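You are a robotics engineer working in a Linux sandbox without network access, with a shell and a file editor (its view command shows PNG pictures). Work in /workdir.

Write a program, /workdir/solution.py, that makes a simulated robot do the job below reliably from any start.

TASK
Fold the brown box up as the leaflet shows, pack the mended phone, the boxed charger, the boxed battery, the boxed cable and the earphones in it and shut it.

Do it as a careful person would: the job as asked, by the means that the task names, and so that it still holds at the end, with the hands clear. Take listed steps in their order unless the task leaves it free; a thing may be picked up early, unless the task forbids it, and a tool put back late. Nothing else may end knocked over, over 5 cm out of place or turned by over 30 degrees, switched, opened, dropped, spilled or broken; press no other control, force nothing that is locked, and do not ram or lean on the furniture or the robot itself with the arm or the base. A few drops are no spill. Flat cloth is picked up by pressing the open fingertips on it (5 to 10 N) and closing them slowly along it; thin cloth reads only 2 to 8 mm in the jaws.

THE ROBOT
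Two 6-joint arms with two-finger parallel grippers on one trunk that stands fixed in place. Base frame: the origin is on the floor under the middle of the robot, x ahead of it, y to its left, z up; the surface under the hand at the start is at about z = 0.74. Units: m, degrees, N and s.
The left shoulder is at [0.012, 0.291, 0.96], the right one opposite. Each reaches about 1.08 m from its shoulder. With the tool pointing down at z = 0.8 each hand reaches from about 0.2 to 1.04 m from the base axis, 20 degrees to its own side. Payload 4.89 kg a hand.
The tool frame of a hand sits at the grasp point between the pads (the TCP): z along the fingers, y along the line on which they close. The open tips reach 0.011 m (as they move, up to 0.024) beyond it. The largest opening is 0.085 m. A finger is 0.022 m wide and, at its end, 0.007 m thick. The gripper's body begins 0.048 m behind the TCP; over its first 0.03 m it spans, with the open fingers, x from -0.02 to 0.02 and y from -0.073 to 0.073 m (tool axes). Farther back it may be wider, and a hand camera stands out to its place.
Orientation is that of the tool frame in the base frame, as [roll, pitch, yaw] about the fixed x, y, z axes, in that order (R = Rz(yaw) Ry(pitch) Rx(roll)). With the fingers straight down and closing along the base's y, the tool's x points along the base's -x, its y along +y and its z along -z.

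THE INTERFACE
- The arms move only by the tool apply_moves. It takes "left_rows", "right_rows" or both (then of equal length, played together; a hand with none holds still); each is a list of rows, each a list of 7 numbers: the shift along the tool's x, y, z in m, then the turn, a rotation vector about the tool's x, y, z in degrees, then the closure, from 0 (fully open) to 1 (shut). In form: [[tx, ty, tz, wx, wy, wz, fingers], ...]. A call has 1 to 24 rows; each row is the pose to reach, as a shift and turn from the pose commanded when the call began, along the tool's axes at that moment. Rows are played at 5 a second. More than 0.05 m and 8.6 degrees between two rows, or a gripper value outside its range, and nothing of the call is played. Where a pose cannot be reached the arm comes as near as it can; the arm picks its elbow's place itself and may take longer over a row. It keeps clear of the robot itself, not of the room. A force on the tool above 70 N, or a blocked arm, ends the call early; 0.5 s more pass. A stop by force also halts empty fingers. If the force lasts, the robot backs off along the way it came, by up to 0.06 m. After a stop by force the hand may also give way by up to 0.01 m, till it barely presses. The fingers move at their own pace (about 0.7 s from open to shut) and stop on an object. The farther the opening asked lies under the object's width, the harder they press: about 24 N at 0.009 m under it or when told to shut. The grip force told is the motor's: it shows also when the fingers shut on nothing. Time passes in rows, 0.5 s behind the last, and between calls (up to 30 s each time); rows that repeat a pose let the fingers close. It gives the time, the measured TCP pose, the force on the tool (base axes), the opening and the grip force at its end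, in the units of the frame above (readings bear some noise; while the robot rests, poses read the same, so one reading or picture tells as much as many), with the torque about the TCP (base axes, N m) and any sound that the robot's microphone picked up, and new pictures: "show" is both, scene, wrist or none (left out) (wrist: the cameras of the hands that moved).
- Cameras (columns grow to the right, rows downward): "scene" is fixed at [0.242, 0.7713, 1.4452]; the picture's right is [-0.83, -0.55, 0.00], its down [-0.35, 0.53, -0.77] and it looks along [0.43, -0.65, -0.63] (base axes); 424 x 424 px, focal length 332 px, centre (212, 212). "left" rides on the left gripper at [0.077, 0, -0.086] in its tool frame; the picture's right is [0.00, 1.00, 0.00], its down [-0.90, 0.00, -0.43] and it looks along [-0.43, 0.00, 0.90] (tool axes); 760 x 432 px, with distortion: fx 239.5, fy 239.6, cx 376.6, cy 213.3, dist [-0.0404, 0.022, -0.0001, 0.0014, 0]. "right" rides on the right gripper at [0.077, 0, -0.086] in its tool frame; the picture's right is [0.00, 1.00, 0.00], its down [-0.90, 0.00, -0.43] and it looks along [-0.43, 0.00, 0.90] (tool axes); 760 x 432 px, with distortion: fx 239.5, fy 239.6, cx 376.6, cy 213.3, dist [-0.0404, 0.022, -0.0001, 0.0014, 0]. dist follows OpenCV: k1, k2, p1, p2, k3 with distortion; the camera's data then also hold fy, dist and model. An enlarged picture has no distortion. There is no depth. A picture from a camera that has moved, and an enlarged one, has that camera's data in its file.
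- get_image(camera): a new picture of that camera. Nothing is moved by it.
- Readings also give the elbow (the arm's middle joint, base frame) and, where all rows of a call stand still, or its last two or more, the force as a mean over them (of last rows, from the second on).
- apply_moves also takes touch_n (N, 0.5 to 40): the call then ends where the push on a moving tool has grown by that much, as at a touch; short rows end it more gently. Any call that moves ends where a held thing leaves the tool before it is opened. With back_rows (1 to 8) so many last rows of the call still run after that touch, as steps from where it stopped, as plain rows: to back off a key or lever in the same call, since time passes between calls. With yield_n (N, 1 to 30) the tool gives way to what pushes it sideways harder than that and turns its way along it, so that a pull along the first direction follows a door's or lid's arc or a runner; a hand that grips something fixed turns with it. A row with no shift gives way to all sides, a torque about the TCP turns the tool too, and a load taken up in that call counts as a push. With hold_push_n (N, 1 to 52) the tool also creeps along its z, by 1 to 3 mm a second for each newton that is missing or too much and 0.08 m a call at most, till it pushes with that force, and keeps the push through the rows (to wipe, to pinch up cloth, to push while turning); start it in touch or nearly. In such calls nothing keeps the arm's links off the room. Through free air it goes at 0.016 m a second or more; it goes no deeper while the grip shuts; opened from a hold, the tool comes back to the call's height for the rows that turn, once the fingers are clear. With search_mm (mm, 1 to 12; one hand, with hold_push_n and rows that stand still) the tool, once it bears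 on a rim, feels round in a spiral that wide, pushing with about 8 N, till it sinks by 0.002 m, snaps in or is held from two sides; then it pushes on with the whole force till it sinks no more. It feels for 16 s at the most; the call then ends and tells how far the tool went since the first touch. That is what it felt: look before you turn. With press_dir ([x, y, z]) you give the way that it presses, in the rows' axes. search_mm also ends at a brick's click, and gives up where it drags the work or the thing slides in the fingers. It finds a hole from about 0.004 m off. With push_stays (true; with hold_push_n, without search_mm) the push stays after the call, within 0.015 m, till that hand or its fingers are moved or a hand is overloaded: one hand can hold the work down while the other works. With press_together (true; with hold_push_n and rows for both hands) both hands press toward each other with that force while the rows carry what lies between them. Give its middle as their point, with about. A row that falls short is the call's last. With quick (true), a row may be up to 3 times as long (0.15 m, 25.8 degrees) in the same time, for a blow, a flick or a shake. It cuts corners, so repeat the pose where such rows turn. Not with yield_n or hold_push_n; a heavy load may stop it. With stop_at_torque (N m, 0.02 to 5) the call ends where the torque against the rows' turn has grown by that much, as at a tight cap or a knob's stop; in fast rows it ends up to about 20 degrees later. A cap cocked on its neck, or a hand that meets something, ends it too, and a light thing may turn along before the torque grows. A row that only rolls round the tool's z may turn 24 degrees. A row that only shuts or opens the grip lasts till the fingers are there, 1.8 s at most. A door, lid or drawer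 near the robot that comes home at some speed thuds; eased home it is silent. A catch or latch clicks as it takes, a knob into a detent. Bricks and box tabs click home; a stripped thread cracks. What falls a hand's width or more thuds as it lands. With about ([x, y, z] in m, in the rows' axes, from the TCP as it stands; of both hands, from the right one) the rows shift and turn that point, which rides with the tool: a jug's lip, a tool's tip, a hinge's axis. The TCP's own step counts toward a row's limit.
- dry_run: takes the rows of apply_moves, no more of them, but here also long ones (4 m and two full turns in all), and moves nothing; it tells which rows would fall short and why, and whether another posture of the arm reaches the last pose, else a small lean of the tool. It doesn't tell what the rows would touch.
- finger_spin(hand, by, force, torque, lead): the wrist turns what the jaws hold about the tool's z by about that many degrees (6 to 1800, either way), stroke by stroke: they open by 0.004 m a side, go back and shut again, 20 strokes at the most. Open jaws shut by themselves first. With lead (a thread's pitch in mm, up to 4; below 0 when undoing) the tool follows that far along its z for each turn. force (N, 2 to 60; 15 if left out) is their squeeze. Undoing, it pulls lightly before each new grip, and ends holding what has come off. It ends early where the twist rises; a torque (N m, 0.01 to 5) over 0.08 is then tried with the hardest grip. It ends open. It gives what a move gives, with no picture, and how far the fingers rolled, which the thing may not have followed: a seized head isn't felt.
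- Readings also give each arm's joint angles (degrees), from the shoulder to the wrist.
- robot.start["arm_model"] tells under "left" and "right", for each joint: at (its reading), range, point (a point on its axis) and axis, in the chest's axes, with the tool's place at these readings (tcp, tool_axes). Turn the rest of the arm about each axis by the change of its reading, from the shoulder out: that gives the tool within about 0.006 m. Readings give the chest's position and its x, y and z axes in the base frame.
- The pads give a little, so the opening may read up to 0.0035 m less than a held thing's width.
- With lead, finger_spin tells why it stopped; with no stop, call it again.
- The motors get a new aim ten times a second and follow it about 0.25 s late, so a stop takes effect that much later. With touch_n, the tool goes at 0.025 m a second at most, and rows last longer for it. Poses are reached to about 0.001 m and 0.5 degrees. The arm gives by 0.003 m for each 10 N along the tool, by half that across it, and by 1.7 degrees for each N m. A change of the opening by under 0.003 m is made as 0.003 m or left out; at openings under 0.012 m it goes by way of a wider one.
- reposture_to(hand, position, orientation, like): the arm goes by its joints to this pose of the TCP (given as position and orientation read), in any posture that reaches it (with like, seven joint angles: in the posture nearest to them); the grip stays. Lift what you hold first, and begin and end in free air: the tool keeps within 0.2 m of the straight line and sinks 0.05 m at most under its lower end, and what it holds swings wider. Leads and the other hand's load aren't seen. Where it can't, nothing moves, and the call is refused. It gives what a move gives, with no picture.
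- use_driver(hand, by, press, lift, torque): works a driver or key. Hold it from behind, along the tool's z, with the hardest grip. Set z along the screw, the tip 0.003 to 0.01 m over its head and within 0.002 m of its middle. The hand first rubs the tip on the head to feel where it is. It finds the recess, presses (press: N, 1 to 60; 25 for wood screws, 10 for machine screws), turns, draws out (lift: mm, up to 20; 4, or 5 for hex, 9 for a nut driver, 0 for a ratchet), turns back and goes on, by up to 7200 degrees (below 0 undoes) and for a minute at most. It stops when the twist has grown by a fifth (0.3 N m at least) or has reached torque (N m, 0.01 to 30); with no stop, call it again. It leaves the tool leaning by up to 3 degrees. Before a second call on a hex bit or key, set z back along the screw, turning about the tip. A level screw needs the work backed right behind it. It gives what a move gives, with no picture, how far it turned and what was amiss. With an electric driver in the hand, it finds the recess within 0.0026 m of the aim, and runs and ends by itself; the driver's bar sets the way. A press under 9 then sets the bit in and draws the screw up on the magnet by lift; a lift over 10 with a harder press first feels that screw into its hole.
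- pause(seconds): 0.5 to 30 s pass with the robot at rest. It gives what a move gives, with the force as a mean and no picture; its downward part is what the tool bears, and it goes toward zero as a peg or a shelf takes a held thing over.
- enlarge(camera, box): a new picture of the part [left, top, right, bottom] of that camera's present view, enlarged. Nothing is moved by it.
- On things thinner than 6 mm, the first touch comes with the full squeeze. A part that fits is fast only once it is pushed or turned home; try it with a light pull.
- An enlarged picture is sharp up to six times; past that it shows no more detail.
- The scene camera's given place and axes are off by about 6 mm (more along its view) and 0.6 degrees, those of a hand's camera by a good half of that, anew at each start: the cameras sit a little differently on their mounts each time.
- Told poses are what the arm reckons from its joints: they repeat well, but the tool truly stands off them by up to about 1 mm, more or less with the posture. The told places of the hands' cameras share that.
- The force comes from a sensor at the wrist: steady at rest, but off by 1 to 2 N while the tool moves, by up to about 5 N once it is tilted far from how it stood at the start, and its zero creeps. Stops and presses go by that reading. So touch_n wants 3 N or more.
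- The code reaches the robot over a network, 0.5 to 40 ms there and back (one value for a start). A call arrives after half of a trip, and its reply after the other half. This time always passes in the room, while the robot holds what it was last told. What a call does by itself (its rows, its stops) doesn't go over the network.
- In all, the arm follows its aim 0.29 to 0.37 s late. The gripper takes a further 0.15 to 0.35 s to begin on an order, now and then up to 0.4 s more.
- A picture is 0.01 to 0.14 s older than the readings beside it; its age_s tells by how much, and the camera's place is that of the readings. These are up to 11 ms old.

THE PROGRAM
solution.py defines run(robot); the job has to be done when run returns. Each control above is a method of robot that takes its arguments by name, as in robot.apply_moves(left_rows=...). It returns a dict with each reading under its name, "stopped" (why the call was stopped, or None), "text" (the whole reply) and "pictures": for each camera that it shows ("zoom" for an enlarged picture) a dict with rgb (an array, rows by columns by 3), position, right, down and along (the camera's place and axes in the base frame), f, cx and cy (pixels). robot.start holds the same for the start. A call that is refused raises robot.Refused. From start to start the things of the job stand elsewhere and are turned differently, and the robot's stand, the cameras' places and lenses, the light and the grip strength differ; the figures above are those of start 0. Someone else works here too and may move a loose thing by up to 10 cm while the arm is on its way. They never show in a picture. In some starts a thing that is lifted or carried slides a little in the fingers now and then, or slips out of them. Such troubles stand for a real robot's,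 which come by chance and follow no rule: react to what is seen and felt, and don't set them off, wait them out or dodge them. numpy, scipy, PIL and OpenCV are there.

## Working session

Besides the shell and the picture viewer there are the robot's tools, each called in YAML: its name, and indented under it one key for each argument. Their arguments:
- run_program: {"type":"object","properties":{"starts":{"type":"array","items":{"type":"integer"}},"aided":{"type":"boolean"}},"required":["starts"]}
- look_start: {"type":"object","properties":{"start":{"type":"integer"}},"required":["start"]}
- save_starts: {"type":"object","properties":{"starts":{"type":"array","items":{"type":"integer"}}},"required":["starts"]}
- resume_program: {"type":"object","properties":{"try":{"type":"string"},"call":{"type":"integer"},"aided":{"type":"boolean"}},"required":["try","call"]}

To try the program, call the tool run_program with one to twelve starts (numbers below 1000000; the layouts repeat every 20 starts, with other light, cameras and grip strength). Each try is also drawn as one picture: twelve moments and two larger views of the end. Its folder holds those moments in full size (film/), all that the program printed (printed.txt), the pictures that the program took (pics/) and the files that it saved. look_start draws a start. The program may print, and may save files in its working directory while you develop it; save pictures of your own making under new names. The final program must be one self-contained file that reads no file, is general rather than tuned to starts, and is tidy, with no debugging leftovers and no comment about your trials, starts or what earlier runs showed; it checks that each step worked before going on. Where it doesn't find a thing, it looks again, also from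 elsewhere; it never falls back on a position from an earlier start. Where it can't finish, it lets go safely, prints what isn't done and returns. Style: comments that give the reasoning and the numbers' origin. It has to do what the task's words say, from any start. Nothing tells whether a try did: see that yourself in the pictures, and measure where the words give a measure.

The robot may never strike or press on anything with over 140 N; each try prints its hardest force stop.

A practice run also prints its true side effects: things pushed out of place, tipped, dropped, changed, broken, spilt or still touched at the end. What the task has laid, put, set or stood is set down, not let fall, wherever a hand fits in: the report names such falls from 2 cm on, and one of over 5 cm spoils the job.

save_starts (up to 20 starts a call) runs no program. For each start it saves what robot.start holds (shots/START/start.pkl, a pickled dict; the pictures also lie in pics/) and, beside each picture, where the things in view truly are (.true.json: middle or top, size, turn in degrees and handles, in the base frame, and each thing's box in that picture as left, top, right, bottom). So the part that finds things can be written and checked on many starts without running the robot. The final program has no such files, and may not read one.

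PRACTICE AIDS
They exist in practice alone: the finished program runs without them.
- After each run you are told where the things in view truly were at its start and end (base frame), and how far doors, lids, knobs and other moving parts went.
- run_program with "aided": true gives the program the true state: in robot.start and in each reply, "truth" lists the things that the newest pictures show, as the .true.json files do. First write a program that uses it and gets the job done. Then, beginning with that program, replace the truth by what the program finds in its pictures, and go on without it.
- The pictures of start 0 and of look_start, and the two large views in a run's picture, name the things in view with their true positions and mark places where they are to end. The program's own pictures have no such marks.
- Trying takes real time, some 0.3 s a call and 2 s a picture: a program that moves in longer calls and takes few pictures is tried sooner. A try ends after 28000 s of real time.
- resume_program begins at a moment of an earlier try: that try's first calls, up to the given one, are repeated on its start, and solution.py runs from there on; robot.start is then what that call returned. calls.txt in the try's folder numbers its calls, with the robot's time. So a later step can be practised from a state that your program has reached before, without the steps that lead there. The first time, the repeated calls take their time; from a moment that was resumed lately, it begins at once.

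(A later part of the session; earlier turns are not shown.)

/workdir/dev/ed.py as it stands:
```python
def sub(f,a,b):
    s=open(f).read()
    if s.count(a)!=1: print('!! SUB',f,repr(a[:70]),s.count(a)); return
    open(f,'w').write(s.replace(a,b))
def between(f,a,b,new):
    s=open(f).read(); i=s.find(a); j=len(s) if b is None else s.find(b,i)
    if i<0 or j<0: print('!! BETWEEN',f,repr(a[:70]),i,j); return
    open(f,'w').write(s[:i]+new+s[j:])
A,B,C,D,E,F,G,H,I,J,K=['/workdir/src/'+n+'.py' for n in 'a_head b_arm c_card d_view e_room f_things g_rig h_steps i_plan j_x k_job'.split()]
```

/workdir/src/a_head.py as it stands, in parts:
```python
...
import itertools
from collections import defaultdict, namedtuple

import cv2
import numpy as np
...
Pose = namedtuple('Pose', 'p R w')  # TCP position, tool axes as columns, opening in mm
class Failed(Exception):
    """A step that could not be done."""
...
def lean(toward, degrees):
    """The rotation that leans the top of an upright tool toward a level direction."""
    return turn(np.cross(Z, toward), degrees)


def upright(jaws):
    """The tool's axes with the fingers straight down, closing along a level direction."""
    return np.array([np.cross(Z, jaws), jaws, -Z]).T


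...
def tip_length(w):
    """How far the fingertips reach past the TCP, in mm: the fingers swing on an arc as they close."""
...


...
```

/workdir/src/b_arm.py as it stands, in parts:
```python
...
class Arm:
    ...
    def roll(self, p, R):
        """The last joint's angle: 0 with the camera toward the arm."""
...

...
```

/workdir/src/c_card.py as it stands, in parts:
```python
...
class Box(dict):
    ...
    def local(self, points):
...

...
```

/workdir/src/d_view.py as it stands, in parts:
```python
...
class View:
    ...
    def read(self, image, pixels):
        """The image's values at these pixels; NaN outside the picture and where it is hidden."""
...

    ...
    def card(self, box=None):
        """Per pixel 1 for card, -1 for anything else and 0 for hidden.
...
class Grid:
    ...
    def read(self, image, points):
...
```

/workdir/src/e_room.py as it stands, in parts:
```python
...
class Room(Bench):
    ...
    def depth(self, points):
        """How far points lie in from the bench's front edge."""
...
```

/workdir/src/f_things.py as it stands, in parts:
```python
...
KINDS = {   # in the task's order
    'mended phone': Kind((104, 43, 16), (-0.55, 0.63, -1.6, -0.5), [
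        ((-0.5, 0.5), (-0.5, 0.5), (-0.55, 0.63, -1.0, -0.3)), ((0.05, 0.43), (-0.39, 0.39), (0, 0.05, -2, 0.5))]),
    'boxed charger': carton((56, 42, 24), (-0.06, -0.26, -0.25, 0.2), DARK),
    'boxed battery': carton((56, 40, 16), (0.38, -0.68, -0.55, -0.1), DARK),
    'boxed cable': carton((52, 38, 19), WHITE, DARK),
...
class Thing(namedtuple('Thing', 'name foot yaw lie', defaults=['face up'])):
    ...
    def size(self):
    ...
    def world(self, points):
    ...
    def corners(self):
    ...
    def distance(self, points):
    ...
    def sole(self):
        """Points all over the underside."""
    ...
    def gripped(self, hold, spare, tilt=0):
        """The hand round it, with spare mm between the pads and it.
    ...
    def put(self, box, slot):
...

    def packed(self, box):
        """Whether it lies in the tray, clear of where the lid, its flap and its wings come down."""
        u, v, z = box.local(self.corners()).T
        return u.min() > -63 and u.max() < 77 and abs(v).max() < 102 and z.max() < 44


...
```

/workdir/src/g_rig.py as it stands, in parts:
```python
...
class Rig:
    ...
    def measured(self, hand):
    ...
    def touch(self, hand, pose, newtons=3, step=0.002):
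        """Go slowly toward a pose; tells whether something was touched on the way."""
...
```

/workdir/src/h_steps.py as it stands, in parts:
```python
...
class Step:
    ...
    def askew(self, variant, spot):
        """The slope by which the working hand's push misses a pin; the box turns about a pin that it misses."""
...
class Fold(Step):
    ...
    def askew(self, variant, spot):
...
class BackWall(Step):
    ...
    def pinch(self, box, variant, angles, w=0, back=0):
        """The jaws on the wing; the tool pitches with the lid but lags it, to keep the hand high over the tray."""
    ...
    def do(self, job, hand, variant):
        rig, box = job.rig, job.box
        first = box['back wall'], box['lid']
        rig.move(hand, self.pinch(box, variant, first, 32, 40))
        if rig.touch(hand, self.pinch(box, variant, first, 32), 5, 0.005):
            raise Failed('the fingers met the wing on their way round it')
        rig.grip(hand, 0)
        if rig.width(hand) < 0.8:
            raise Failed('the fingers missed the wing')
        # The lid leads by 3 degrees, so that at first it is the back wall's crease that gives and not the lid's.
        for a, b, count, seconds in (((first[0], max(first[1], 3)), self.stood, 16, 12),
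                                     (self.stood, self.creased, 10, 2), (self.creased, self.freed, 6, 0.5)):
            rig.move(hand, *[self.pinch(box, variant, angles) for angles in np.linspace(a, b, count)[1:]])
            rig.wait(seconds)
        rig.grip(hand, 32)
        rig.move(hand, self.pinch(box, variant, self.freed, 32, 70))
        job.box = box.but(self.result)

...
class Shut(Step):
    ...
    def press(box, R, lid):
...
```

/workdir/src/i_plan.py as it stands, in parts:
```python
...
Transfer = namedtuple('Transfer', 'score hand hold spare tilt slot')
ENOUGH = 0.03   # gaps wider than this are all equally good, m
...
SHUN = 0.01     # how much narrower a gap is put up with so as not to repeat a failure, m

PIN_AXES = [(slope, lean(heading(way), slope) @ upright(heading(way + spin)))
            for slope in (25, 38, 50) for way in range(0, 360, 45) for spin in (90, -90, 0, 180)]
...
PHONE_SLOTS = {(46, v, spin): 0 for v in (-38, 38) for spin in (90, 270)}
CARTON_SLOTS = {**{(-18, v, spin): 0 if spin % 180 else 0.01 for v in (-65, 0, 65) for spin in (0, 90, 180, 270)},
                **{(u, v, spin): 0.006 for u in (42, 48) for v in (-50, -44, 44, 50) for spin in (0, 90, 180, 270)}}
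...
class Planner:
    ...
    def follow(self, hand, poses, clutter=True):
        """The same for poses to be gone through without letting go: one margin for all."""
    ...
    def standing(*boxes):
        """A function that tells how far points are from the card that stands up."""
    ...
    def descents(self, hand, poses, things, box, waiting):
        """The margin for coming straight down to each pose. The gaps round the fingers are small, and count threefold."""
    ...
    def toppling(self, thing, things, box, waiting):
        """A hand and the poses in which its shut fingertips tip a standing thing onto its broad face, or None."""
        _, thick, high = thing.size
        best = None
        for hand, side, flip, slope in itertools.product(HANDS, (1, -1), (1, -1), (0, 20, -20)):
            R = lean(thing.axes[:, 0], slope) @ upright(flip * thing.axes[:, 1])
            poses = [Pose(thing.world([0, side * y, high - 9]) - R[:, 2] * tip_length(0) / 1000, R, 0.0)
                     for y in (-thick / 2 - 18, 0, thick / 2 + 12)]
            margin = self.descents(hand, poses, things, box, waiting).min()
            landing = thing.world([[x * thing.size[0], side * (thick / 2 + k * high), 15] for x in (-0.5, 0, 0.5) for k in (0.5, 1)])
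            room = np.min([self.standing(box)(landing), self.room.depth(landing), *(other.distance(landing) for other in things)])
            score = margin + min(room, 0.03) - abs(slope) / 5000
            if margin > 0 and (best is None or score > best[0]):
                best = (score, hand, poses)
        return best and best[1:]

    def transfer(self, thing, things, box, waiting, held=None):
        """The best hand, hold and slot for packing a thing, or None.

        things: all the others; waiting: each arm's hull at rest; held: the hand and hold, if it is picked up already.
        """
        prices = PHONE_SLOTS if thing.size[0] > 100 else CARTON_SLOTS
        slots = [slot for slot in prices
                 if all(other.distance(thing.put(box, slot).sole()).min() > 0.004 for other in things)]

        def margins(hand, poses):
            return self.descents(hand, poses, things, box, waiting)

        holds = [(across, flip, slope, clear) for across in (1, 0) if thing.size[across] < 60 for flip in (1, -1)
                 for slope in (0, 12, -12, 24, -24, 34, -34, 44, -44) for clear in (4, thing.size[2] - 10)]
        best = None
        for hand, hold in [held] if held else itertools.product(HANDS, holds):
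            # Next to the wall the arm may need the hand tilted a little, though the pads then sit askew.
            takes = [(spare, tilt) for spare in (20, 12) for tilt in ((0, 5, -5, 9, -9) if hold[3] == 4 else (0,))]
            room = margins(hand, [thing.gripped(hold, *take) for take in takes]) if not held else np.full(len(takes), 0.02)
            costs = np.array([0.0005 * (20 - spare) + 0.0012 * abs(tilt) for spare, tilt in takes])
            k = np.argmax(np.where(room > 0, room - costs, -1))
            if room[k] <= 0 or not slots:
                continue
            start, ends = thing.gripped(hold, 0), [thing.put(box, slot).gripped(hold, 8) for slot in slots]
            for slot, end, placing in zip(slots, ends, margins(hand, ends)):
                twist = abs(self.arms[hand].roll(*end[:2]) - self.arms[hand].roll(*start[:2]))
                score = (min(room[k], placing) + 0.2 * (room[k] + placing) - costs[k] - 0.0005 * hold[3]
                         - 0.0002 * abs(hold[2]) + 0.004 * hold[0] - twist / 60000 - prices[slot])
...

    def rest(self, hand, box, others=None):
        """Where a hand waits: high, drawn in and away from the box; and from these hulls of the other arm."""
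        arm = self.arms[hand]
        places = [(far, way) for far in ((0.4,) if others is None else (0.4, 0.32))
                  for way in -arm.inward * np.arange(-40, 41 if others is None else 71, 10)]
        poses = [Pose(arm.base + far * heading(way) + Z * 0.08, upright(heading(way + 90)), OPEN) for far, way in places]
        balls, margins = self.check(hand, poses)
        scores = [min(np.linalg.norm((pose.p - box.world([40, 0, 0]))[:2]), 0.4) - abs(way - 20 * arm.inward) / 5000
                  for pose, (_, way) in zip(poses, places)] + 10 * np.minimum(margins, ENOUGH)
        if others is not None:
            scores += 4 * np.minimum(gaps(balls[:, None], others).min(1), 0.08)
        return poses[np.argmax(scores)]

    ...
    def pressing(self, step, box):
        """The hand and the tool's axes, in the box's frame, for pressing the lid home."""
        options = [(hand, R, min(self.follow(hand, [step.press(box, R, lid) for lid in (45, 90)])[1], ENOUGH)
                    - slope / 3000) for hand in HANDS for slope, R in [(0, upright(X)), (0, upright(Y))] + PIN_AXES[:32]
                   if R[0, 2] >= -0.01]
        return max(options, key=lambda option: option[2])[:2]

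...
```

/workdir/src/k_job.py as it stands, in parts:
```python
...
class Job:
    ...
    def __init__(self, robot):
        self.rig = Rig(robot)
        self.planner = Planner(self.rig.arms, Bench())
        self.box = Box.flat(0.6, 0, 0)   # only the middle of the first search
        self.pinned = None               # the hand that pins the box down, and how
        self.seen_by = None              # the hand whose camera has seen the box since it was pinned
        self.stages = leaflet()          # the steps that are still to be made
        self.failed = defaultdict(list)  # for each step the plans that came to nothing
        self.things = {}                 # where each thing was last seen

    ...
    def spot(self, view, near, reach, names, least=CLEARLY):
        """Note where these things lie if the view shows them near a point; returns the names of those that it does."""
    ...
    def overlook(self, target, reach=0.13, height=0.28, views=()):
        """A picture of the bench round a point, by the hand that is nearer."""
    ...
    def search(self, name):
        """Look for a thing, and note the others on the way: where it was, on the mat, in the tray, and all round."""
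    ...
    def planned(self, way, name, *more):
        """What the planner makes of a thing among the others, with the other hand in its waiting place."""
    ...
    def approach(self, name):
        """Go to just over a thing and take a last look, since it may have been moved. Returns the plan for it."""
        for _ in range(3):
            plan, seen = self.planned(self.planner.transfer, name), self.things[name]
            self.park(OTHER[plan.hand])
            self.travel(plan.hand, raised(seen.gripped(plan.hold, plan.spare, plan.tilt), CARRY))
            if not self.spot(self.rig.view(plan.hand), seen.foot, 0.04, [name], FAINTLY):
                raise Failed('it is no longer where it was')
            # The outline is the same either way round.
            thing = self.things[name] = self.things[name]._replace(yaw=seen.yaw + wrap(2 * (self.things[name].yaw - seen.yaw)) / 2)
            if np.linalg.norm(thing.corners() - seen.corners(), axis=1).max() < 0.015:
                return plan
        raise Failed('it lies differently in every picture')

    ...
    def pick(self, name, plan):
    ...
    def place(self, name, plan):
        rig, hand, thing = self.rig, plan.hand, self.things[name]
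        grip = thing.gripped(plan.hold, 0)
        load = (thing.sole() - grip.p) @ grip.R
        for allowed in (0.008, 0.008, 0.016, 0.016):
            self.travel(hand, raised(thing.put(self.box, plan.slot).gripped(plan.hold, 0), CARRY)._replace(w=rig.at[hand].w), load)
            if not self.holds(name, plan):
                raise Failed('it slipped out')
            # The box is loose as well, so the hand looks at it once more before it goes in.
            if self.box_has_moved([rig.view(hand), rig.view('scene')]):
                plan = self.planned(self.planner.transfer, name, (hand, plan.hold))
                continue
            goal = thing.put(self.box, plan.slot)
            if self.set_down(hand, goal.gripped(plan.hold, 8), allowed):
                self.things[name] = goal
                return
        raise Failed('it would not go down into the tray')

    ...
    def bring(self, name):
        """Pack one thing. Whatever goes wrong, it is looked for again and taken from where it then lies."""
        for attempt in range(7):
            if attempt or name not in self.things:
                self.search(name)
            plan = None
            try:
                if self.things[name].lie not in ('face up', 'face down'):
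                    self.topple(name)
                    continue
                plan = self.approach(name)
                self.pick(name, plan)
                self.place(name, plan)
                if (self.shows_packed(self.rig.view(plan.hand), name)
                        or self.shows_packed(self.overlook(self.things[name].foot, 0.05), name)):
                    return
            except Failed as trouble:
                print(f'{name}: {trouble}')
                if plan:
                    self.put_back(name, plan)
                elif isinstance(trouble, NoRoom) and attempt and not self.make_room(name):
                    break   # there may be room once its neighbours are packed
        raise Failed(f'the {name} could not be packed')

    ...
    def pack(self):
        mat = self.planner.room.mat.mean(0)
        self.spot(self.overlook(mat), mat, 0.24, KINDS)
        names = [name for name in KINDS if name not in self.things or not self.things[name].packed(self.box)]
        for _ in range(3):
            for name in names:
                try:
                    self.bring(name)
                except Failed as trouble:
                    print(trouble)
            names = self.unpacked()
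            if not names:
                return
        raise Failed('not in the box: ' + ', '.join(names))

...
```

```bash
cd /workdir && cp -r src src_bak_1150 && cat > /tmp/e1.py <<'E'
exec(open('dev/ed.py').read())
sub(H,"""        if rig.touch(hand, self.pinch(box, variant, first, 32), 5, 0.005):
            raise Failed('the fingers met the wing on their way round it')
""","""        # On the last millimetres the outer fingertip may graze the bench, which does no harm.
        astride = self.pinch(box, variant, first, 32)
        if rig.touch(hand, astride, 5, 0.005) and np.linalg.norm(rig.measured(hand).p - astride.p) > 0.006:
            raise Failed('the fingers met the wing on their way round it')
""")
sub(F,'''    def packed(self, box):
        """Whether it lies in the tray, clear of where the lid, its flap and its wings come down."""
        u, v, z = box.local(self.corners()).T
        return u.min() > -63 and u.max() < 77 and abs(v).max() < 102 and z.max() < 44
''','''    def packed(self, box, spare=0):
        """Whether it lies in the tray, spare mm clear of where the lid, its flap and its wings come down."""
        u, v, z = box.local(self.corners()).T
        return min(u.min() + 63, 78 - u.max(), 102 - abs(v).max(), 44 - z.max()) > spare
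''')
between(I,"        best = None\n        for hand, side, flip, slope in itertools.product(HANDS, (1, -1), (1, -1), (0, 20, -20)):","    def rest(self",'''        best = None
        for hand, side, (slope, axes) in itertools.product(HANDS, (1, -1), UPRIGHT_AXES + PIN_AXES[:64]):
            R = thing.axes @ axes
            poses = [Pose(thing.world([0, side * y, high - 9]) - R[:, 2] * tip_length(0) / 1000, R, 0.0)
                     for y in (-thick / 2 - 22, 0, thick / 2 + 12)]
            margin = min(self.descents(hand, poses, things, box, waiting).min(),
                         self.descents(hand, poses[:1], [thing], box, waiting)[0])
            landing = thing.world([[x * long, side * (thick / 2 + k * high), 15]
                                   for x in (-0.5, 0, 0.5) for k in (0.5, 1)])
            room = np.min([card(landing), self.room.depth(landing), *(other.distance(landing) for other in things)])
            score = margin + min(room, 0.03) - slope / 3000
            if margin > 0 and (best is None or score > best[0]):
                best = (score, hand, poses)
        return best and best[1:]

    def transfer(self, thing, things, box, waiting, failed, held=None):
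        """The best hand, hold and slot for packing a thing, or None.

        things: all the others; waiting: each arm's hull at rest; failed: plans by which it was not picked up;
        held: the hand and hold, if it is picked up already.
        """
        prices = PHONE_SLOTS if thing.size[0] > 100 else CARTON_SLOTS
        slots = [slot for slot in prices if thing.put(box, slot).packed(box, 4)
                 and all(other.distance(thing.put(box, slot).sole()).min() > 0.004 for other in things)]

        def margins(hand, poses):
            return self.descents(hand, poses, things, box, waiting)

        holds = [(across, flip, slope, clear) for across in (1, 0) if thing.size[across] < 60 for flip in (1, -1)
                 for slope in (0, 12, -12, 24, -24, 34, -34, 44, -44) for clear in (4, thing.size[2] - 10)]
        best = None
        for hand, hold in [held] if held else itertools.product(HANDS, holds):
            # Next to the wall the arm may need the hand tilted a little, though the pads then sit askew.
            takes = [(spare, tilt) for spare in (20, 12) for tilt in ((0, 5, -5, 9, -9) if hold[3] == 4 else (0,))]
            room = np.full(len(takes), 0.02) if held else margins(hand, [thing.gripped(hold, *take) for take in takes])
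            costs = np.array([0.0005 * (20 - spare) + 0.0012 * abs(tilt) for spare, tilt in takes])
            costs += sum(SHUN * (1 if (plan.hand, plan.hold) == (hand, hold) else 0.6)
                         for plan in failed if plan.hold[0] == hold[0])
            k = np.argmax(np.where(room > 0, room - costs, -1))
            if room[k] <= 0 or not slots:
                continue
            start, ends = thing.gripped(hold, 0), [thing.put(box, slot).gripped(hold, 8) for slot in slots]
            for slot, end, placing in zip(slots, ends, margins(hand, ends)):
                twist = abs(self.arms[hand].roll(*end[:2]) - self.arms[hand].roll(*start[:2]))
                score = (min(room[k], placing) + 0.2 * (room[k] + placing) - costs[k] - 0.0005 * hold[3]
                         - 0.0002 * abs(hold[2]) + 0.004 * hold[0] - twist / 60000 - prices[slot])
                if placing > 0 and (best is None or score > best.score):
                    best = Transfer(score, hand, hold, *takes[k], slot)
        return best

''')
sub(I,"        _, thick, high = thing.size\n","        (long, thick, high), card = thing.size, self.standing(box)\n")
sub(I,"PIN_AXES = [(slope,","# Attitudes of the tool to choose from, each with its lean.\nUPRIGHT_AXES = [(0, upright(jaws)) for jaws in (X, Y, -X, -Y)]\nPIN_AXES = [(slope,")
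sub(I,"""        options = [(hand, R, min(self.follow(hand, [step.press(box, R, lid) for lid in (45, 90)])[1], ENOUGH)
                    - slope / 3000) for hand in HANDS for slope, R in [(0, upright(X)), (0, upright(Y))] + PIN_AXES[:32]
                   if R[0, 2] >= -0.01]
""","""        options = [(hand, R, min(self.follow(hand, [step.press(box, R, lid) for lid in (45, 90)])[1], ENOUGH)
                    - slope / 3000)
                   for hand in HANDS for slope, R in UPRIGHT_AXES[:2] + PIN_AXES[:32] if R[0, 2] >= -0.01]
""")
sub(K,"self.planned(self.planner.transfer, name), self.things[name]","self.planned(self.planner.transfer, name, self.failed[name]), self.things[name]")
sub(K,"self.planned(self.planner.transfer, name, (hand, plan.hold))","self.planned(self.planner.transfer, name, [], (hand, plan.hold))")
sub(K,"""                self.pick(name, plan)
                self.place(name, plan)
""","""                self.failed[name].append(plan)
                self.pick(name, plan)
                self.failed[name].pop()
                self.place(name, plan)
""")
sub(K,"self.failed = defaultdict(list)  # for each step the plans that came to nothing","self.failed = defaultdict(list)  # for each step and thing the plans that came to nothing")
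sub(K,"""        self.spot(self.overlook(mat), mat, 0.24, KINDS)
        names =""","""        self.spot(self.overlook(mat), mat, 0.24, KINDS)
        # The fingers have to keep clear of a thing's neighbours, so all are looked for before any is taken.
        for name in KINDS:
            if name not in self.things:
                with suppress(Failed):
                    self.search(name)
        names =""")
sub(A,"from collections import defaultdict, namedtuple\n","from collections import defaultdict, namedtuple\nfrom contextlib import suppress\n")
E
python3 /tmp/e1.py; cat src/h_steps.py
```

```text
# ---------------------------------------------------------------------------------------------- the leaflet's steps
#
# The creases spring back to about 0.6 of the angle that they were held at for some seconds, so every panel is
# bent well past its place. The blank weighs little and slides at a newton or two, so while one hand works, the
# other pins it to the bench with a fingertip.

IN_TRAY = [(u, v) for u in (-35, 0, 35, 58) for v in (-70, -40, 40, 70)]
ON_LID = [(u, v) for u in (160, 192, 212, 232) for v in (-70, -40, 40, 70)]


class Step:
    """One move of the leaflet, laid out in the box's frame so that either hand can make it."""
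    spots = IN_TRAY        # where the other hand may pin the box
    eye, focus = (0, 0, 270), (0, 0, 0)   # from where and at which point the result is looked at
    variants = ()          # ways to hold the tool for it
    creases = ()           # the creases that it works on
    result = {}            # the crease angles to expect afterwards
    passing = ()           # those on the way there
    mishaps = ()           # and those of a step left half done

    def keys(self, box, variant):
        """Poses that span the room that the working hand needs; the first is where it begins."""
        raise NotImplementedError

    def supported(self, box, variant, room):
        return True

    def askew(self, variant, spot):
        """The slope by which the working hand's push misses a pin; the box turns about a pin that it misses."""
        return 0.0

    def do(self, job, hand, variant):
        raise NotImplementedError

    def done(self, box):
        raise NotImplementedError


class Fold(Step):
    """Raise a flat panel by its cut edge and bend it over.

    No finger gets under card that lies on the bench. The rubber pad of an open finger is pressed against the
    edge instead, and lifts it by friction. The crease keeps about 19 degrees of that, enough for the pad to come
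    in again lower down and push the panel over from behind.
    """
    first_rest = 19.0

    def __init__(self, panel, length, places, preload, peak, seconds, rest, least, spots, also=()):
        self.name, self.panel, self.length, self.lever = panel, panel, length, length
        self.preload, self.peak, self.seconds, self.least, self.spots = preload, peak, seconds, least, spots
        self.out = PANELS[panel].out
        self.variants = [(np.array([*place, 0.0]), lean(self.out, 3) @ upright(flip * self.out))
                         for place in places for flip in (1, -1)]
        if spots is ON_LID:
            self.eye, self.focus = (170, 0, 270), (200, 0, 0)
        self.creases, self.result = [panel, *also], {panel: rest, **dict(also)}
        self.passing = [{panel: angle} for angle in (90, (90 + peak) / 2, peak)]
        self.high = 0.62 * length   # the pad's tip stays this low, so that the panel's edge stays on the pad

    def pad(self, box, variant, d, z):
        """The outer finger's pad tip, d mm out from the crease and z mm over the bench."""
        crease, R = variant
        return box.pose(crease + self.out * d + Z * z, R, OPEN, pad=self.out)

    def finish(self):
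        """Where the pad goes on from upright, and its way back, as (d, z)."""
        L = self.length
        if self.peak > 150:
            return [(-0.44 * L, self.high), (-0.73 * L, 0.86 * self.high), (-0.78 * L, 0.2 * L)], [
                (-0.67 * L, 0.67 * L), (28, 0.7 * L), (28, 75)]
        a = np.radians(self.peak)
        return [((self.high - 1.5) / np.tan(a) + 1.5 / np.sin(a), self.high)], [(28, 0.7 * L), (28, 75)]

    def keys(self, box, variant):
        L, (over, back) = self.length, self.finish()
        return [self.pad(box, variant, d, z)
                for d, z in [(L + 9, 75), (L + 9, 1), (L / 3, self.high), *over[::-2][::-1], back[0]]]

    def supported(self, box, variant, room):
        """The bench has to be under the crease, and under the finger where it comes down beside the edge."""
        return room.depth(box.world([variant[0], variant[0] + self.out * (self.length + 10)])).min() > 0.015

    def askew(self, variant, spot):
        way = variant[0] + self.out * self.length - [*spot, 0]
        return max(abs(np.cross(self.out, way)[2]) - 11, 0) / (way @ self.out)   # the pad is 22 mm wide

    def lift(self, job, hand, variant):
        rig, box, L = job.rig, job.box, self.length
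        out = box.axes @ self.out
        rig.move(hand, self.pad(box, variant, L + 6, 12))
        if not rig.touch(hand, self.pad(box, variant, L + 6, -6)):
            raise Failed(f'found no bench beside the {self.panel}')
        free = rig.force(hand)
        for rows in (11, 5, 5):
            rig.push(hand, -out, self.preload, rows)
            if (rig.force(hand) - free) @ out > 0.75 * self.preload:
                break
        if abs((rig.measured(hand).p - self.pad(box, variant, L - 3, 0).p) @ out) > 0.008:
            raise Failed(f'the edge of the {self.panel} was not where it was seen')
        # Hands and fingers give by 0.35 mm/N, so a circle that much inside the edge's own keeps the preload.
        start, radius = rig.at[hand], self.lever - 0.35 * self.preload
        arc = [start._replace(p=start.p + (Z * (radius * np.sin(a) + 1.5 * (1 - np.cos(a)))
                                           - out * (radius * (1 - np.cos(a)) + 1.5 * np.sin(a))) / 1000)
               for a in np.radians(np.linspace(0, 48, 21)[1:])]
        rig.move(hand, *arc, rest=2)
        held = np.linalg.norm(rig.force(hand) - free)
        print('   lifted', round(held, 1))
        rig.move(hand, self.pad(box, variant, L + 9, 0.7 * self.lever), step=0.008, rest=1)
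        if held < 5:
            raise Failed(f'the edge of the {self.panel} slipped off the pad')

    def bend(self, job, hand, variant):
        rig, box, L = job.rig, job.box, self.length
        angle, shift = box[self.panel], 0.0
        if angle < 9:
            self.lift(job, hand, variant)
            angle = self.first_rest
        low = max(3.5, min(L * np.sin(np.radians(angle)) - 14, self.high - 8))
        rig.move(hand, self.pad(box, variant, L + 9, low), rest=2)
        free = rig.force(hand)
        if angle < 25:
            # A panel this flat is stiff against a level push, so a touch tells just where its edge is.
            if not rig.touch(hand, self.pad(box, variant, L - 16, low)):
                job.box = box.but({self.panel: 0.0})
                raise Failed(f'the {self.panel} did not come up')
            edge = self.pad(box, variant, L * np.cos(np.radians(angle)) + 0.4, low)
            shift = np.clip(1000 * (rig.measured(hand).p - edge.p) @ box.axes @ self.out, -7, 2)
            print('   shift', round(1000 * (rig.measured(hand).p - edge.p) @ box.axes @ self.out, 1))
        way = []
        for a in np.radians(np.arange(min(angle, 80), 81, 6)):
            z = low + L * (np.sin(a) - np.sin(np.radians(angle))) - 3 * np.sin(a)
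            way.append((L * np.cos(a) + 1.5 * np.sin(a) - 1.5, np.clip(z, low, self.high)))
        over, back = self.finish()
        # A crease bent that far pushes back with 3 to 16 N, and a side with twice that while its ears buckle out.
        if rig.play({hand: [self.pad(box, variant, d + shift, z) for d, z in way + over]}, 0.008, 1, touch_n=40):
            raise Failed(f'the {self.panel} caught on something')
        rig.wait(self.seconds)
        held = np.linalg.norm(rig.force(hand) - free)
        print('   held', round(held, 1))
        rig.move(hand, *[self.pad(box, variant, d + shift, z) for d, z in back], step=0.012)
        if held < 2:
            raise Failed(f'the {self.panel} slipped off the finger')

    def do(self, job, hand, variant):
        self.bend(job, hand, variant)
        job.box = job.box.but(self.result)

    def done(self, box):
        return self.least <= box[self.panel] < self.result[self.panel] + 20


class Ears(Step):
    """Sweep a side's two ears in with a shut fingertip, then set the side upright again."""

    def __init__(self, side):
        self.name, self.side = named(side, 'ears'), side
        self.ears = {named(side, 'front ear'): -1, named(side, 'back ear'): 1}
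        self.variants = [upright(jaws) for jaws in (X, -X, Y, -Y)]
        self.result = {named(side, 'side'): 89.0, **dict.fromkeys(self.ears, 86.0)}
        self.creases = list(self.result)
        self.passing = [dict.fromkeys(self.ears, angle) for angle in (115, 148)]

    def behind(self, box, R, end, angle, z):
        """The fingertip (22 by 14 mm) against the back of an ear; near its crease at last, to fit in the corner."""
        a = np.radians(angle)
        along = np.array([end * np.cos(a), -self.side * np.sin(a), 0])
        back = np.array([end * np.sin(a), self.side * np.cos(a), 0])
        return box.pose([end * 78.2, self.side * 111.5, z] + along * np.interp(angle, [30, 110], [44, 28])
                        + back * (1.5 + 11 * abs(back @ R[:, 0]) + 7 * abs(back @ R[:, 1])), R)

    def keys(self, box, R):
        return [self.behind(box, R, end, angle, z) for end in (-1, 1)
                for angle, z in ((-60, 70), (-60, 8), (30, 8), (148, 8))]

    def do(self, job, hand, R):
        rig, box = job.rig, job.box
        for ear, end in self.ears.items():
            if box[ear] < 75:
                first = max(min(box[ear], 40) - 24, -70)
                rig.move(hand, self.behind(box, R, end, first, 70), self.behind(box, R, end, first, 52))
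                if rig.touch(hand, self.behind(box, R, end, first, 8), 5, 0.005):
                    raise Failed(f'the finger came down on the {ear}')
                # The finger climbs as it goes, which lifts the ear's corner over the crease and the slot.
                sweep = [self.behind(box, R, end, angle, np.interp(angle, [35, 110], [8, 14]))
                         for angle in np.linspace(first, 148, 17)[1:]]
                if rig.play({hand: sweep}, rest=2, touch_n=8):
                    raise Failed(f'the {ear} caught on something')
                rig.wait(6)
                rig.move(hand, *[self.behind(box, R, end, angle, 14) for angle in np.linspace(148, 60, 6)[1:]],
                         self.behind(box, R, end, 60, 70))
                job.box = job.box.but({ear: self.result[ear]})
        # The ears' lower edges stop the side on the base just past upright.
        thick = 11 * abs(R[1, 0]) + 7 * abs(R[1, 1])
        above, beside, against = (box.pose([0, self.side * (v + thick), z], R) for v, z in ((129, 70), (129, 25), (108, 25)))
        rig.move(hand, above, beside)
        rig.touch(hand, against)
        rig.move(hand, beside, above)

    def done(self, box):
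        return all(box[ear] >= 75 for ear in self.ears)


class FrontWall(Fold):
    """Raise the front wall against the ears. Let go, it leans out again with its upper part upright."""
    first_rest = 13.0

    def __init__(self):
        super().__init__('front wall', 96, [(-81.5, v) for v in (0, -20, 20)], 16, 170, 5, 52.0, 40, IN_TRAY,
                         also={'wall top': 41.0, 'inner wall': 2.0})
        # Under the preload it is the two creases of the wall top that give, so the edge is lifted about them.
        self.high, self.lever = 82, 50
        self.passing = [dict(zip(self.creases, (85, angle, 14))) for angle in (35, 55, 75, 95)]

    def finish(self):
        """The wall stops upright against the sides; going on over it creases the wall top."""
        return ([(-8, 85), (-16, 85), (-22, 82), (-28, 76), (-32, 68), (-36, 58), (-36, 48)],
                [(-30, 100), (70, 105)])


class Roll(Step):
    """Roll the wall top and the inner wall over the ears, and press the tabs into their slots.

    Rubber does not slide on card, so the inner fingertip stays on one spot of the inner wall and goes where the
    creases take that spot. The outer finger comes down outside the front wall and backs it.
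    """
    name, focus = 'inner wall', (-50, 0, 20)
    creases = ['front wall', 'wall top', 'inner wall']
    variants = [(v, upright(flip * X)) for v in (0, -20, 20) for flip in (1, -1)]
    result = {**dict.fromkeys(creases, 90.0), **{named(s, part): 90.0 for s in (1, -1) for part in ('side', 'front ear')}}
    passing = [{'front wall': 90, 'wall top': top, 'inner wall': inner}
               for top, inner in ((52, 5), (74, 10), (96, 15), (96, 50))]
    mishaps = [dict(zip(creases, (52.0, 57.0, 45.0)))]
    clicks = presses = 0   # the tabs heard to go home, and the times that the wall was pressed down

    def finger(self, box, variant, angles, off=0):
        """The inner fingertip, which is 7 mm thick, off mm from a spot near the inner wall's edge."""
        v, R = variant
        bend, shift = box.but(dict(zip(self.creases, angles))).frames()['inner wall']
        down, slope = np.interp(sum(angles), [195, 240], [38, 41]), np.interp(sum(angles), [195, 240], [0, 12])
        spot = bend @ [-133.3 - down, v, -off] + shift - X * np.interp(bend[0, 2], [-0.15, 0.15], [0, 7])
        w = spot[0] + 83 + 35 * np.tan(np.radians(slope)) if sum(angles) > 200 and angles[0] > 85 else 50.0
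        return box.pose(spot, lean(X, slope) @ R, w, pad=X)

    @staticmethod
    def astride(box, variant, w, z):
        """The jaws w mm apart and told to squeeze in full, the inner pad's tip z mm high and 2.5 mm into the wall.

        They lean inward for as long as there is room, with the outer finger on the wall's top edge, 35 mm up.
        """
        v, R = variant
        slope = np.clip(1.5 * (w - 12), 0, 12)
        pose = box.pose([w - 85.5 - 35 * np.tan(np.radians(slope)), v, z], lean(X, slope) @ R, w, pad=X)
        return pose._replace(w=max(w - 15, 0.0))

    def approach(self, box, variant):
        """The way from beside the wall to where it stands upright with the inner wall tipped over the ears."""
        v, R = variant
        first = np.array([box[name] for name in self.creases])
        if first[1] + first[2] < 75:
            up, level = np.array([90, min(first[1] + 11, 96), first[2] + 2]), np.array([90, 96, first[2] + 10])
            way = [first, *np.linspace(first, up, 7)[1:], *np.linspace(up, level, 7)[1:]]
            return [self.finger(box, variant, first, 16)] + [self.finger(box, variant, angles) for angles in way]
        # Once bent, the inner wall lies too flat to take the front wall along. So the outer finger stands that up,
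        # and the hand tips outward to get the inner finger on top.
        way = [(-132, 28, OPEN, 0), (-108, 30, OPEN, 0), (-84, 37, OPEN, 0), (-84, 37, OPEN, 30),
               *[(-84, 37, w, 30) for w in range(81, 52, -4)], (-84, 36, 48, 10)]
        return [box.pose([u, v, z], lean(-X, slope) @ R, w, pad=-X) for u, z, w, slope in way]

    def keys(self, box, variant):
        way = self.approach(box, variant)
        return [raised(way[0], 0.03), way[0], way[3], self.astride(box, variant, 35, 10), self.astride(box, variant, 10, 14)]

    def close(self, rig, hand, box, variant):
        """Squeeze the inner wall upright. Its tabs meet the base 20 mm short of their slots, and wedge there unless
        the wall is lifted as it goes. The leaning jaws do that, and the hand rises a little in each round too."""
        for _ in range(12):
            now = rig.measured(hand)
            if now.w < 11:
                return
            z = box.local(now.p)[2] + tip_length(now.w) * now.R[2, 2] - now.w / 2 * abs(now.R[2, 1])   # of the lower tip
            rig.squeeze(hand, self.astride(box, variant, now.w, min(z + 0.7 * (now.w > 14), 21)), step=0.002, rest=3)
        if rig.width(hand) > 13:
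            raise Failed('the tabs stuck short of their slots')

    def do(self, job, hand, variant):
        rig, box = job.rig, job.box
        v, R = variant
        beside, *way = self.approach(box, variant)
        if rig.touch(hand, beside, 5, 0.005):
            raise Failed('the fingers came down on the wall')
        try:
            rig.squeeze(hand, *way, step=0.005, rest=1, touch_n=25)
            for angle in (25, 42, 58):
                rig.squeeze(hand, self.finger(box, variant, (90, 96, angle)), step=0.003, rest=2, touch_n=25)
            self.close(rig, hand, box, variant)
            # The tabs are a push fit, and the wall springs open if it is let go before they are in.
            for newtons in (28, 38, 50):
                if rig.clicks < 2:
                    rig.push(hand, -Z, newtons, 10)
            self.clicks, self.presses = rig.clicks, self.presses + 1
        finally:
            rig.grip(hand, np.clip(rig.width(hand) + 12, 30, OPEN))
            rig.move(hand, raised(rig.at[hand], 0.06), rest=1)
        job.box = box.but(self.result)
        # The tabs catch when they are half way in, with the wall top still 10 degrees aslant.
        for along, newtons in ((v, 23), (30, 38), (-30, 38)):
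            over = box.pose([-78, along, 62], R)
            rig.squeeze(hand, over, rest=3)
            if not rig.touch(hand, raised(over, -0.02), 5, 0.003):
                raise Failed('the wall top was not under the finger')
            rig.push(hand, -Z, newtons, 9)
            rig.move(hand, raised(over, 0.02), rest=1)
            self.clicks = rig.clicks
            if self.clicks >= 2:
                break

    def done(self, box):
        """A wall that merely stands on its tabs looks the same as a fast one, so it is their clicks that count."""
        return self.clicks >= 2 or (self.presses >= 3 and box['front wall'] > 83)


def on_lid(back_wall, lid, along, inward):
    """A point `along` mm out from the lid's crease and `inward` mm off its middle plane, at these crease angles."""
    a = np.radians([back_wall, back_wall + lid, back_wall + lid + 90])
    return [81.5, 0, CARD / 2] + np.array([np.cos(a), 0 * a, np.sin(a)]) @ [45.3, along, inward]


class BackWall(Step):
    """Stand the back wall up, by a wing. It sinks back half way, which leaves the tray open for packing.

    The lid's crease is broken in with the same hold. While fresh it is so stiff that the box, which no hand is
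    free to pin during the shutting, would slide away rather than let the lid bend.
    """
    name, eye, focus = 'back wall', (0, 0, 320), (60, 0, 30)
    variants = [(side, flip) for side in (-1, 1) for flip in (1, -1)]
    creases, result = ['back wall', 'lid'], {'back wall': 44.0, 'lid': 13.0}
    stood, creased, freed = (90, 3), (55, 38), (48, 16)   # the two creases' angles on the way
    passing = [{'back wall': wall, 'lid': lid} for wall, lid in (stood, creased)]

    def pinch(self, box, variant, angles, w=0, back=0):
        """The jaws on the wing; the tool pitches with the lid but lags it, to keep the hand high over the tray."""
        side, flip = variant
        slope = np.clip(90 - box[named(side, 'wing')], -10, 28)
        R = turn(Y, -sum(angles)) @ lean(side * Y, slope) @ turn(Y, 5 + 20 * sum(angles) / 90) @ upright(flip * Y)
        a = np.radians(slope)
        point = on_lid(*angles, 70, 34 * np.cos(a)) + side * Y * (107 + 34 * np.sin(a)) - R[:, 2] * back
        return Pose(box.world(point), box.axes @ R, w)

    def keys(self, box, variant):
        first = box['back wall'], box['lid']
        return [self.pinch(box, variant, *key) for key in (
            (first, 32, 70), (first, 32), ((45, 3),), (self.stood,), (self.creased,), (self.freed, 32, 70))]

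    def do(self, job, hand, variant):
        rig, box = job.rig, job.box
        first = box['back wall'], box['lid']
        rig.move(hand, self.pinch(box, variant, first, 32, 40))
        # On the last millimetres the outer fingertip may graze the bench, which does no harm.
        astride = self.pinch(box, variant, first, 32)
        if rig.touch(hand, astride, 5, 0.005) and np.linalg.norm(rig.measured(hand).p - astride.p) > 0.006:
            raise Failed('the fingers met the wing on their way round it')
        rig.grip(hand, 0)
        if rig.width(hand) < 0.8:
            raise Failed('the fingers missed the wing')
        # The lid leads by 3 degrees, so that at first it is the back wall's crease that gives and not the lid's.
        for a, b, count, seconds in (((first[0], max(first[1], 3)), self.stood, 16, 12),
                                     (self.stood, self.creased, 10, 2), (self.creased, self.freed, 6, 0.5)):
            rig.move(hand, *[self.pinch(box, variant, angles) for angles in np.linspace(a, b, count)[1:]])
            rig.wait(seconds)
        rig.grip(hand, 32)
        rig.move(hand, self.pinch(box, variant, self.freed, 32, 70))
        job.box = box.but(self.result)

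    def done(self, box):
        return box['back wall'] > 32 and box['lid'] > 5


class Shut(Step):
    """Both hands press the wings in and carry the lid over by them; then a fingertip presses it home.

    The box has no catch. The wings, which were bent only so far that they still spring outward, hold the lid
    down by rubbing on the sides; for that very reason both have to be held in until they are inside.
    """
    name, spots, focus = 'lid', None, (0, 0, 40)
    variants = [(side, one, two) for side in (1, -1) for one in (1, -1) for two in (1, -1)]
    creases = ['back wall', 'lid', 'left wing', 'right wing']
    result = {'back wall': 90.0, 'lid': 90.5, 'flap': 92.0,
              **{named(s, part): 90.0 for s in (1, -1) for part in ('wing', 'back ear')}}
    mishaps = [{**result, 'lid': 64.0}]

    @staticmethod
    def both(box, variant, back_wall, lid, v, up=0):
        """The rear corner of each hand's outer pad on its wing, v mm from the box's middle, hands leaning out."""
        side, *flips = variant
        return {hand: box.pose(on_lid(back_wall, lid, 118, 14) + [-11, s * v, up],
                               lean(s * Y, 40) @ upright(flip * Y), OPEN, pad=s * Y)
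                for hand, s, flip in zip(HANDS, (side, -side), flips)}

    def keys(self, box, variant):
        first = box['back wall'], box['lid']
        return [self.both(box, variant, *key) for key in (
            (*first, 145, 80), (*first, 145), (*first, 104), (90, 42, 104), (90, 72, 104), (90, 72, 150, 60))]

    def carry(self, job, variant):
        """Both creases bend at once. That way the hands' push goes down the back wall, and the box stays put."""
        rig, box = job.rig, job.box
        first, upright_wall = (box['back wall'], box['lid']), (90, max(42, box['lid']))
        way = [*np.linspace(first, upright_wall, 17), *np.linspace(upright_wall, (90, 72), 9)[1:]]

        def go(keys, step, **options):
            poses = [self.both(box, variant, *key) for key in keys]
            stopped = rig.play({hand: [pair[hand] for pair in poses] for hand in HANDS}, step, **options)
            if stopped:
                raise Failed(f'the lid could not be carried over: {stopped}')

        go([(*first, 145, 30)], 0.04)
        go([(*first, 145)], 0.005, touch_n=5, rest=2)
        free = rig.force('left') - rig.force('right')
        go([(*first, 104)], 0.005, rest=2)
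        here = first
        try:
            # Each wing pushes back with 5 N or more.
            if abs((rig.force('left') - rig.force('right') - free) @ box.axes @ Y) < 5:
                raise Failed('the pads missed the wings')
            for leg in (way[1:9], way[9:15]):
                go([(*angles, 104) for angles in leg], 0.01, rest=2)
                here = leg[-1]
                seen, share = job.locate([rig.view(camera) for camera in (*HANDS, 'scene')],
                                         box.but({**dict(zip(self.creases, (*here, 95, 95)))}))
                if share > 0.5 and moved(seen, box) > 0.025:
                    raise Failed('the box slides along with the hands')
            go([(*angles, 104) for angles in way[15:]], 0.01, rest=2)
            here = way[-1]
            job.box = box.but(self.mishaps[0])
        finally:
            go([(*here, 125)], 0.005, rest=1)
            go([(*here, 150, 60)], 0.04)

    @staticmethod
    def press(box, R, lid):
        return box.pose(on_lid(90, lid, 125, -CARD / 2), R)

    def done(self, box):
        return box['lid'] > 87 and box['back wall'] > 85 and min(box['left wing'], box['right wing']) > 60


def leaflet():
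    """The steps up to packing, stage by stage; within a stage the order is free.

    Edge preloads are about the least at which the pad does not slip: more for a shorter lever.
    """
    # The sides must rest a little short of upright, or their ears scrape over the base and catch in its slots.
    sides = [Fold(named(s, 'side'), 45, [(u, s * 111.5) for u in (0, -35, 35)], 13, 170, 2.3, 88.0, 84, IN_TRAY,
                  also={named(s, 'front ear'): -39.0, named(s, 'back ear'): -39.0}) for s in (-1, 1)]
    wings = [Fold(named(s, 'wing'), 35, [(u, s * 107) for u in (212, 192, 232)], 14, 112, 7, 58.0, 48, ON_LID)
             for s in (-1, 1)]
    # The flap must rest 7 degrees past square, or it lands on the front wall instead of passing inside it.
    flap = Fold('flap', 36.7, [(280.3, v) for v in (0, -25, 25, -55, 55)], 16, 170, 14, 101.0, 98.5, ON_LID)
    return [sides, [Ears(1), Ears(-1)], [FrontWall()], [Roll()], wings + [flap], [BackWall()]]
```

```bash
cd /workdir && sed -i "/print('   lifted'/d;/print('   shift'/d;/print('   held'/d" src/h_steps.py && awk 'length>120{print FILENAME":"FNR":"length": "$0}' src/[a-z]_*.py; grep -n "print(" src/*.py
```

```text
src/b_arm.py:55:122:         for back, wide in ((0.088, 0.028 + half / 2), (0.058, 0.016 + half), (0.03, 0.004 + half), (0.009, 0.002 + half)):
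src/f_things.py:61:121:         return self.world(self.size * list(itertools.product(np.linspace(-0.5, 0.5, 7), np.linspace(-0.5, 0.5, 4), [0])))
src/f_things.py:113:130:         around = np.percentile((samples - bench).mean(1)[cKDTree(pixels[bare]).query(nodes, min(len(bare), 200))[1]], 70, axis=-1)
src/f_things.py:137:129:             self.known[name] = [self.unlike(KINDS[name].flank, 1.4)] + [self.unlike(colour) for *_, colour in KINDS[name].prints]
src/f_things.py:154:124:         prints, eye, top = KINDS[thing.name].prints[:LIES[thing.lie][1]], self.view.place[0], thing.world(Z * thing.size)[2]
src/f_things.py:172:132:                 fill(painted, stencil.cells(turned.world(thing.size * [[x0, y0, 0], [x1, y0, 0], [x1, y1, 0], [x0, y1, 0]])), k + 3)
src/f_things.py:182:123:         ground = np.min([self.ground] + [self.explained(thing) for thing in self.things.values() if thing.name != name], 0)
src/g_rig.py:67:121:             if not stopped and 'hold_push_n' not in options and any(self.short(hand, batch[hand][-1]) for hand in batch):
src/h_steps.py:191:125:         above, beside, against = (box.pose([0, self.side * (v + thick), z], R) for v, z in ((129, 70), (129, 25), (108, 25)))
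src/h_steps.py:226:122:     result = {**dict.fromkeys(creases, 90.0), **{named(s, part): 90.0 for s in (1, -1) for part in ('side', 'front ear')}}
src/h_steps.py:268:125:         return [raised(way[0], 0.03), way[0], way[3], self.astride(box, variant, 35, 10), self.astride(box, variant, 10, 14)]
src/h_steps.py:277:121:             z = box.local(now.p)[2] + tip_length(now.w) * now.R[2, 2] - now.w / 2 * abs(now.R[2, 1])   # of the lower tip
src/i_plan.py:138:125:             found = [gaps(balls, others) - 0.002, own, self.room.gap(balls) - 0.01, (card(balls) - Arm.RADII).min(1) - 0.012]
src/i_plan.py:186:122:         """The margin for coming straight down to each pose. The gaps round the fingers are small, and count threefold."""
src/i_plan.py:252:121:         poses = [Pose(arm.base + far * heading(way) + Z * 0.08, upright(heading(way + 90)), OPEN) for far, way in places]
src/i_plan.py:335:128:         way = [box.slid(k * shift, k * spin) for k in np.linspace(0, 1, 2 + int(np.linalg.norm(shift) / 0.015 + abs(spin) / 4))]
src/k_job.py:279:127:             rig.play({hand: [raised(pose, (rig.at[hand].p - pose.p)[2]) for pose in poses[1:]]}, 0.005, rest=3, hold_push_n=12)
src/k_job.py:322:135:         best = max((finder.find(name, place, 0.24, lie) for lie in LIES), key=lambda finding: finding.score * (finding.gain > FAINTLY))
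src/k_job.py:338:137:         places += [mat, tray, (mat + tray) / 2] + [middle + 0.16 * heading(way) for middle in (mat, tray) for way in (45, 225, 135, 315)]
src/k_job.py:351:128:         plan = way(self.things[name], [thing for thing in self.things.values() if thing.name != name], self.box, waiting, *more)
src/k_job.py:359:132:         if (abs(self.box.local(foot)[:2]) < (82, 112)).all() or np.linalg.norm((self.box.rim() - foot)[:, :2], axis=1).min() > 0.09:
src/k_job.py:385:131:             thing = self.things[name] = self.things[name]._replace(yaw=seen.yaw + wrap(2 * (self.things[name].yaw - seen.yaw)) / 2)
src/k_job.py:399:134:         if rig.touch(hand, raised(pose, 0.006), 4, 0.004) or rig.touch(hand, pose, 4) and rig.measured(hand).p[2] > pose.p[2] + 0.005:
src/k_job.py:430:131:             self.travel(hand, raised(thing.put(self.box, plan.slot).gripped(plan.hold, 0), CARRY)._replace(w=rig.at[hand].w), load)
src/z_run.py:3:123:     todo = [('finding the box', job.survey), ('folding it', job.fold), ('packing it', job.pack), ('shutting it', job.shut)]
src/k_job.py:235:                print(f'{step.name}: {trouble}')
src/k_job.py:480:                print(f'{name}: {trouble}')
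src/k_job.py:512:                    print(trouble)
src/k_job.py:552:                print(f'lid: {trouble}')
src/k_job.py:560:                print(trouble)
src/z_run.py:10:            print(f'{todo[0][0]}: {trouble}')
src/z_run.py:13:    print('Not done: ' + ', '.join(name for name, _ in todo) if todo else 'The box is folded, packed and shut.')
```

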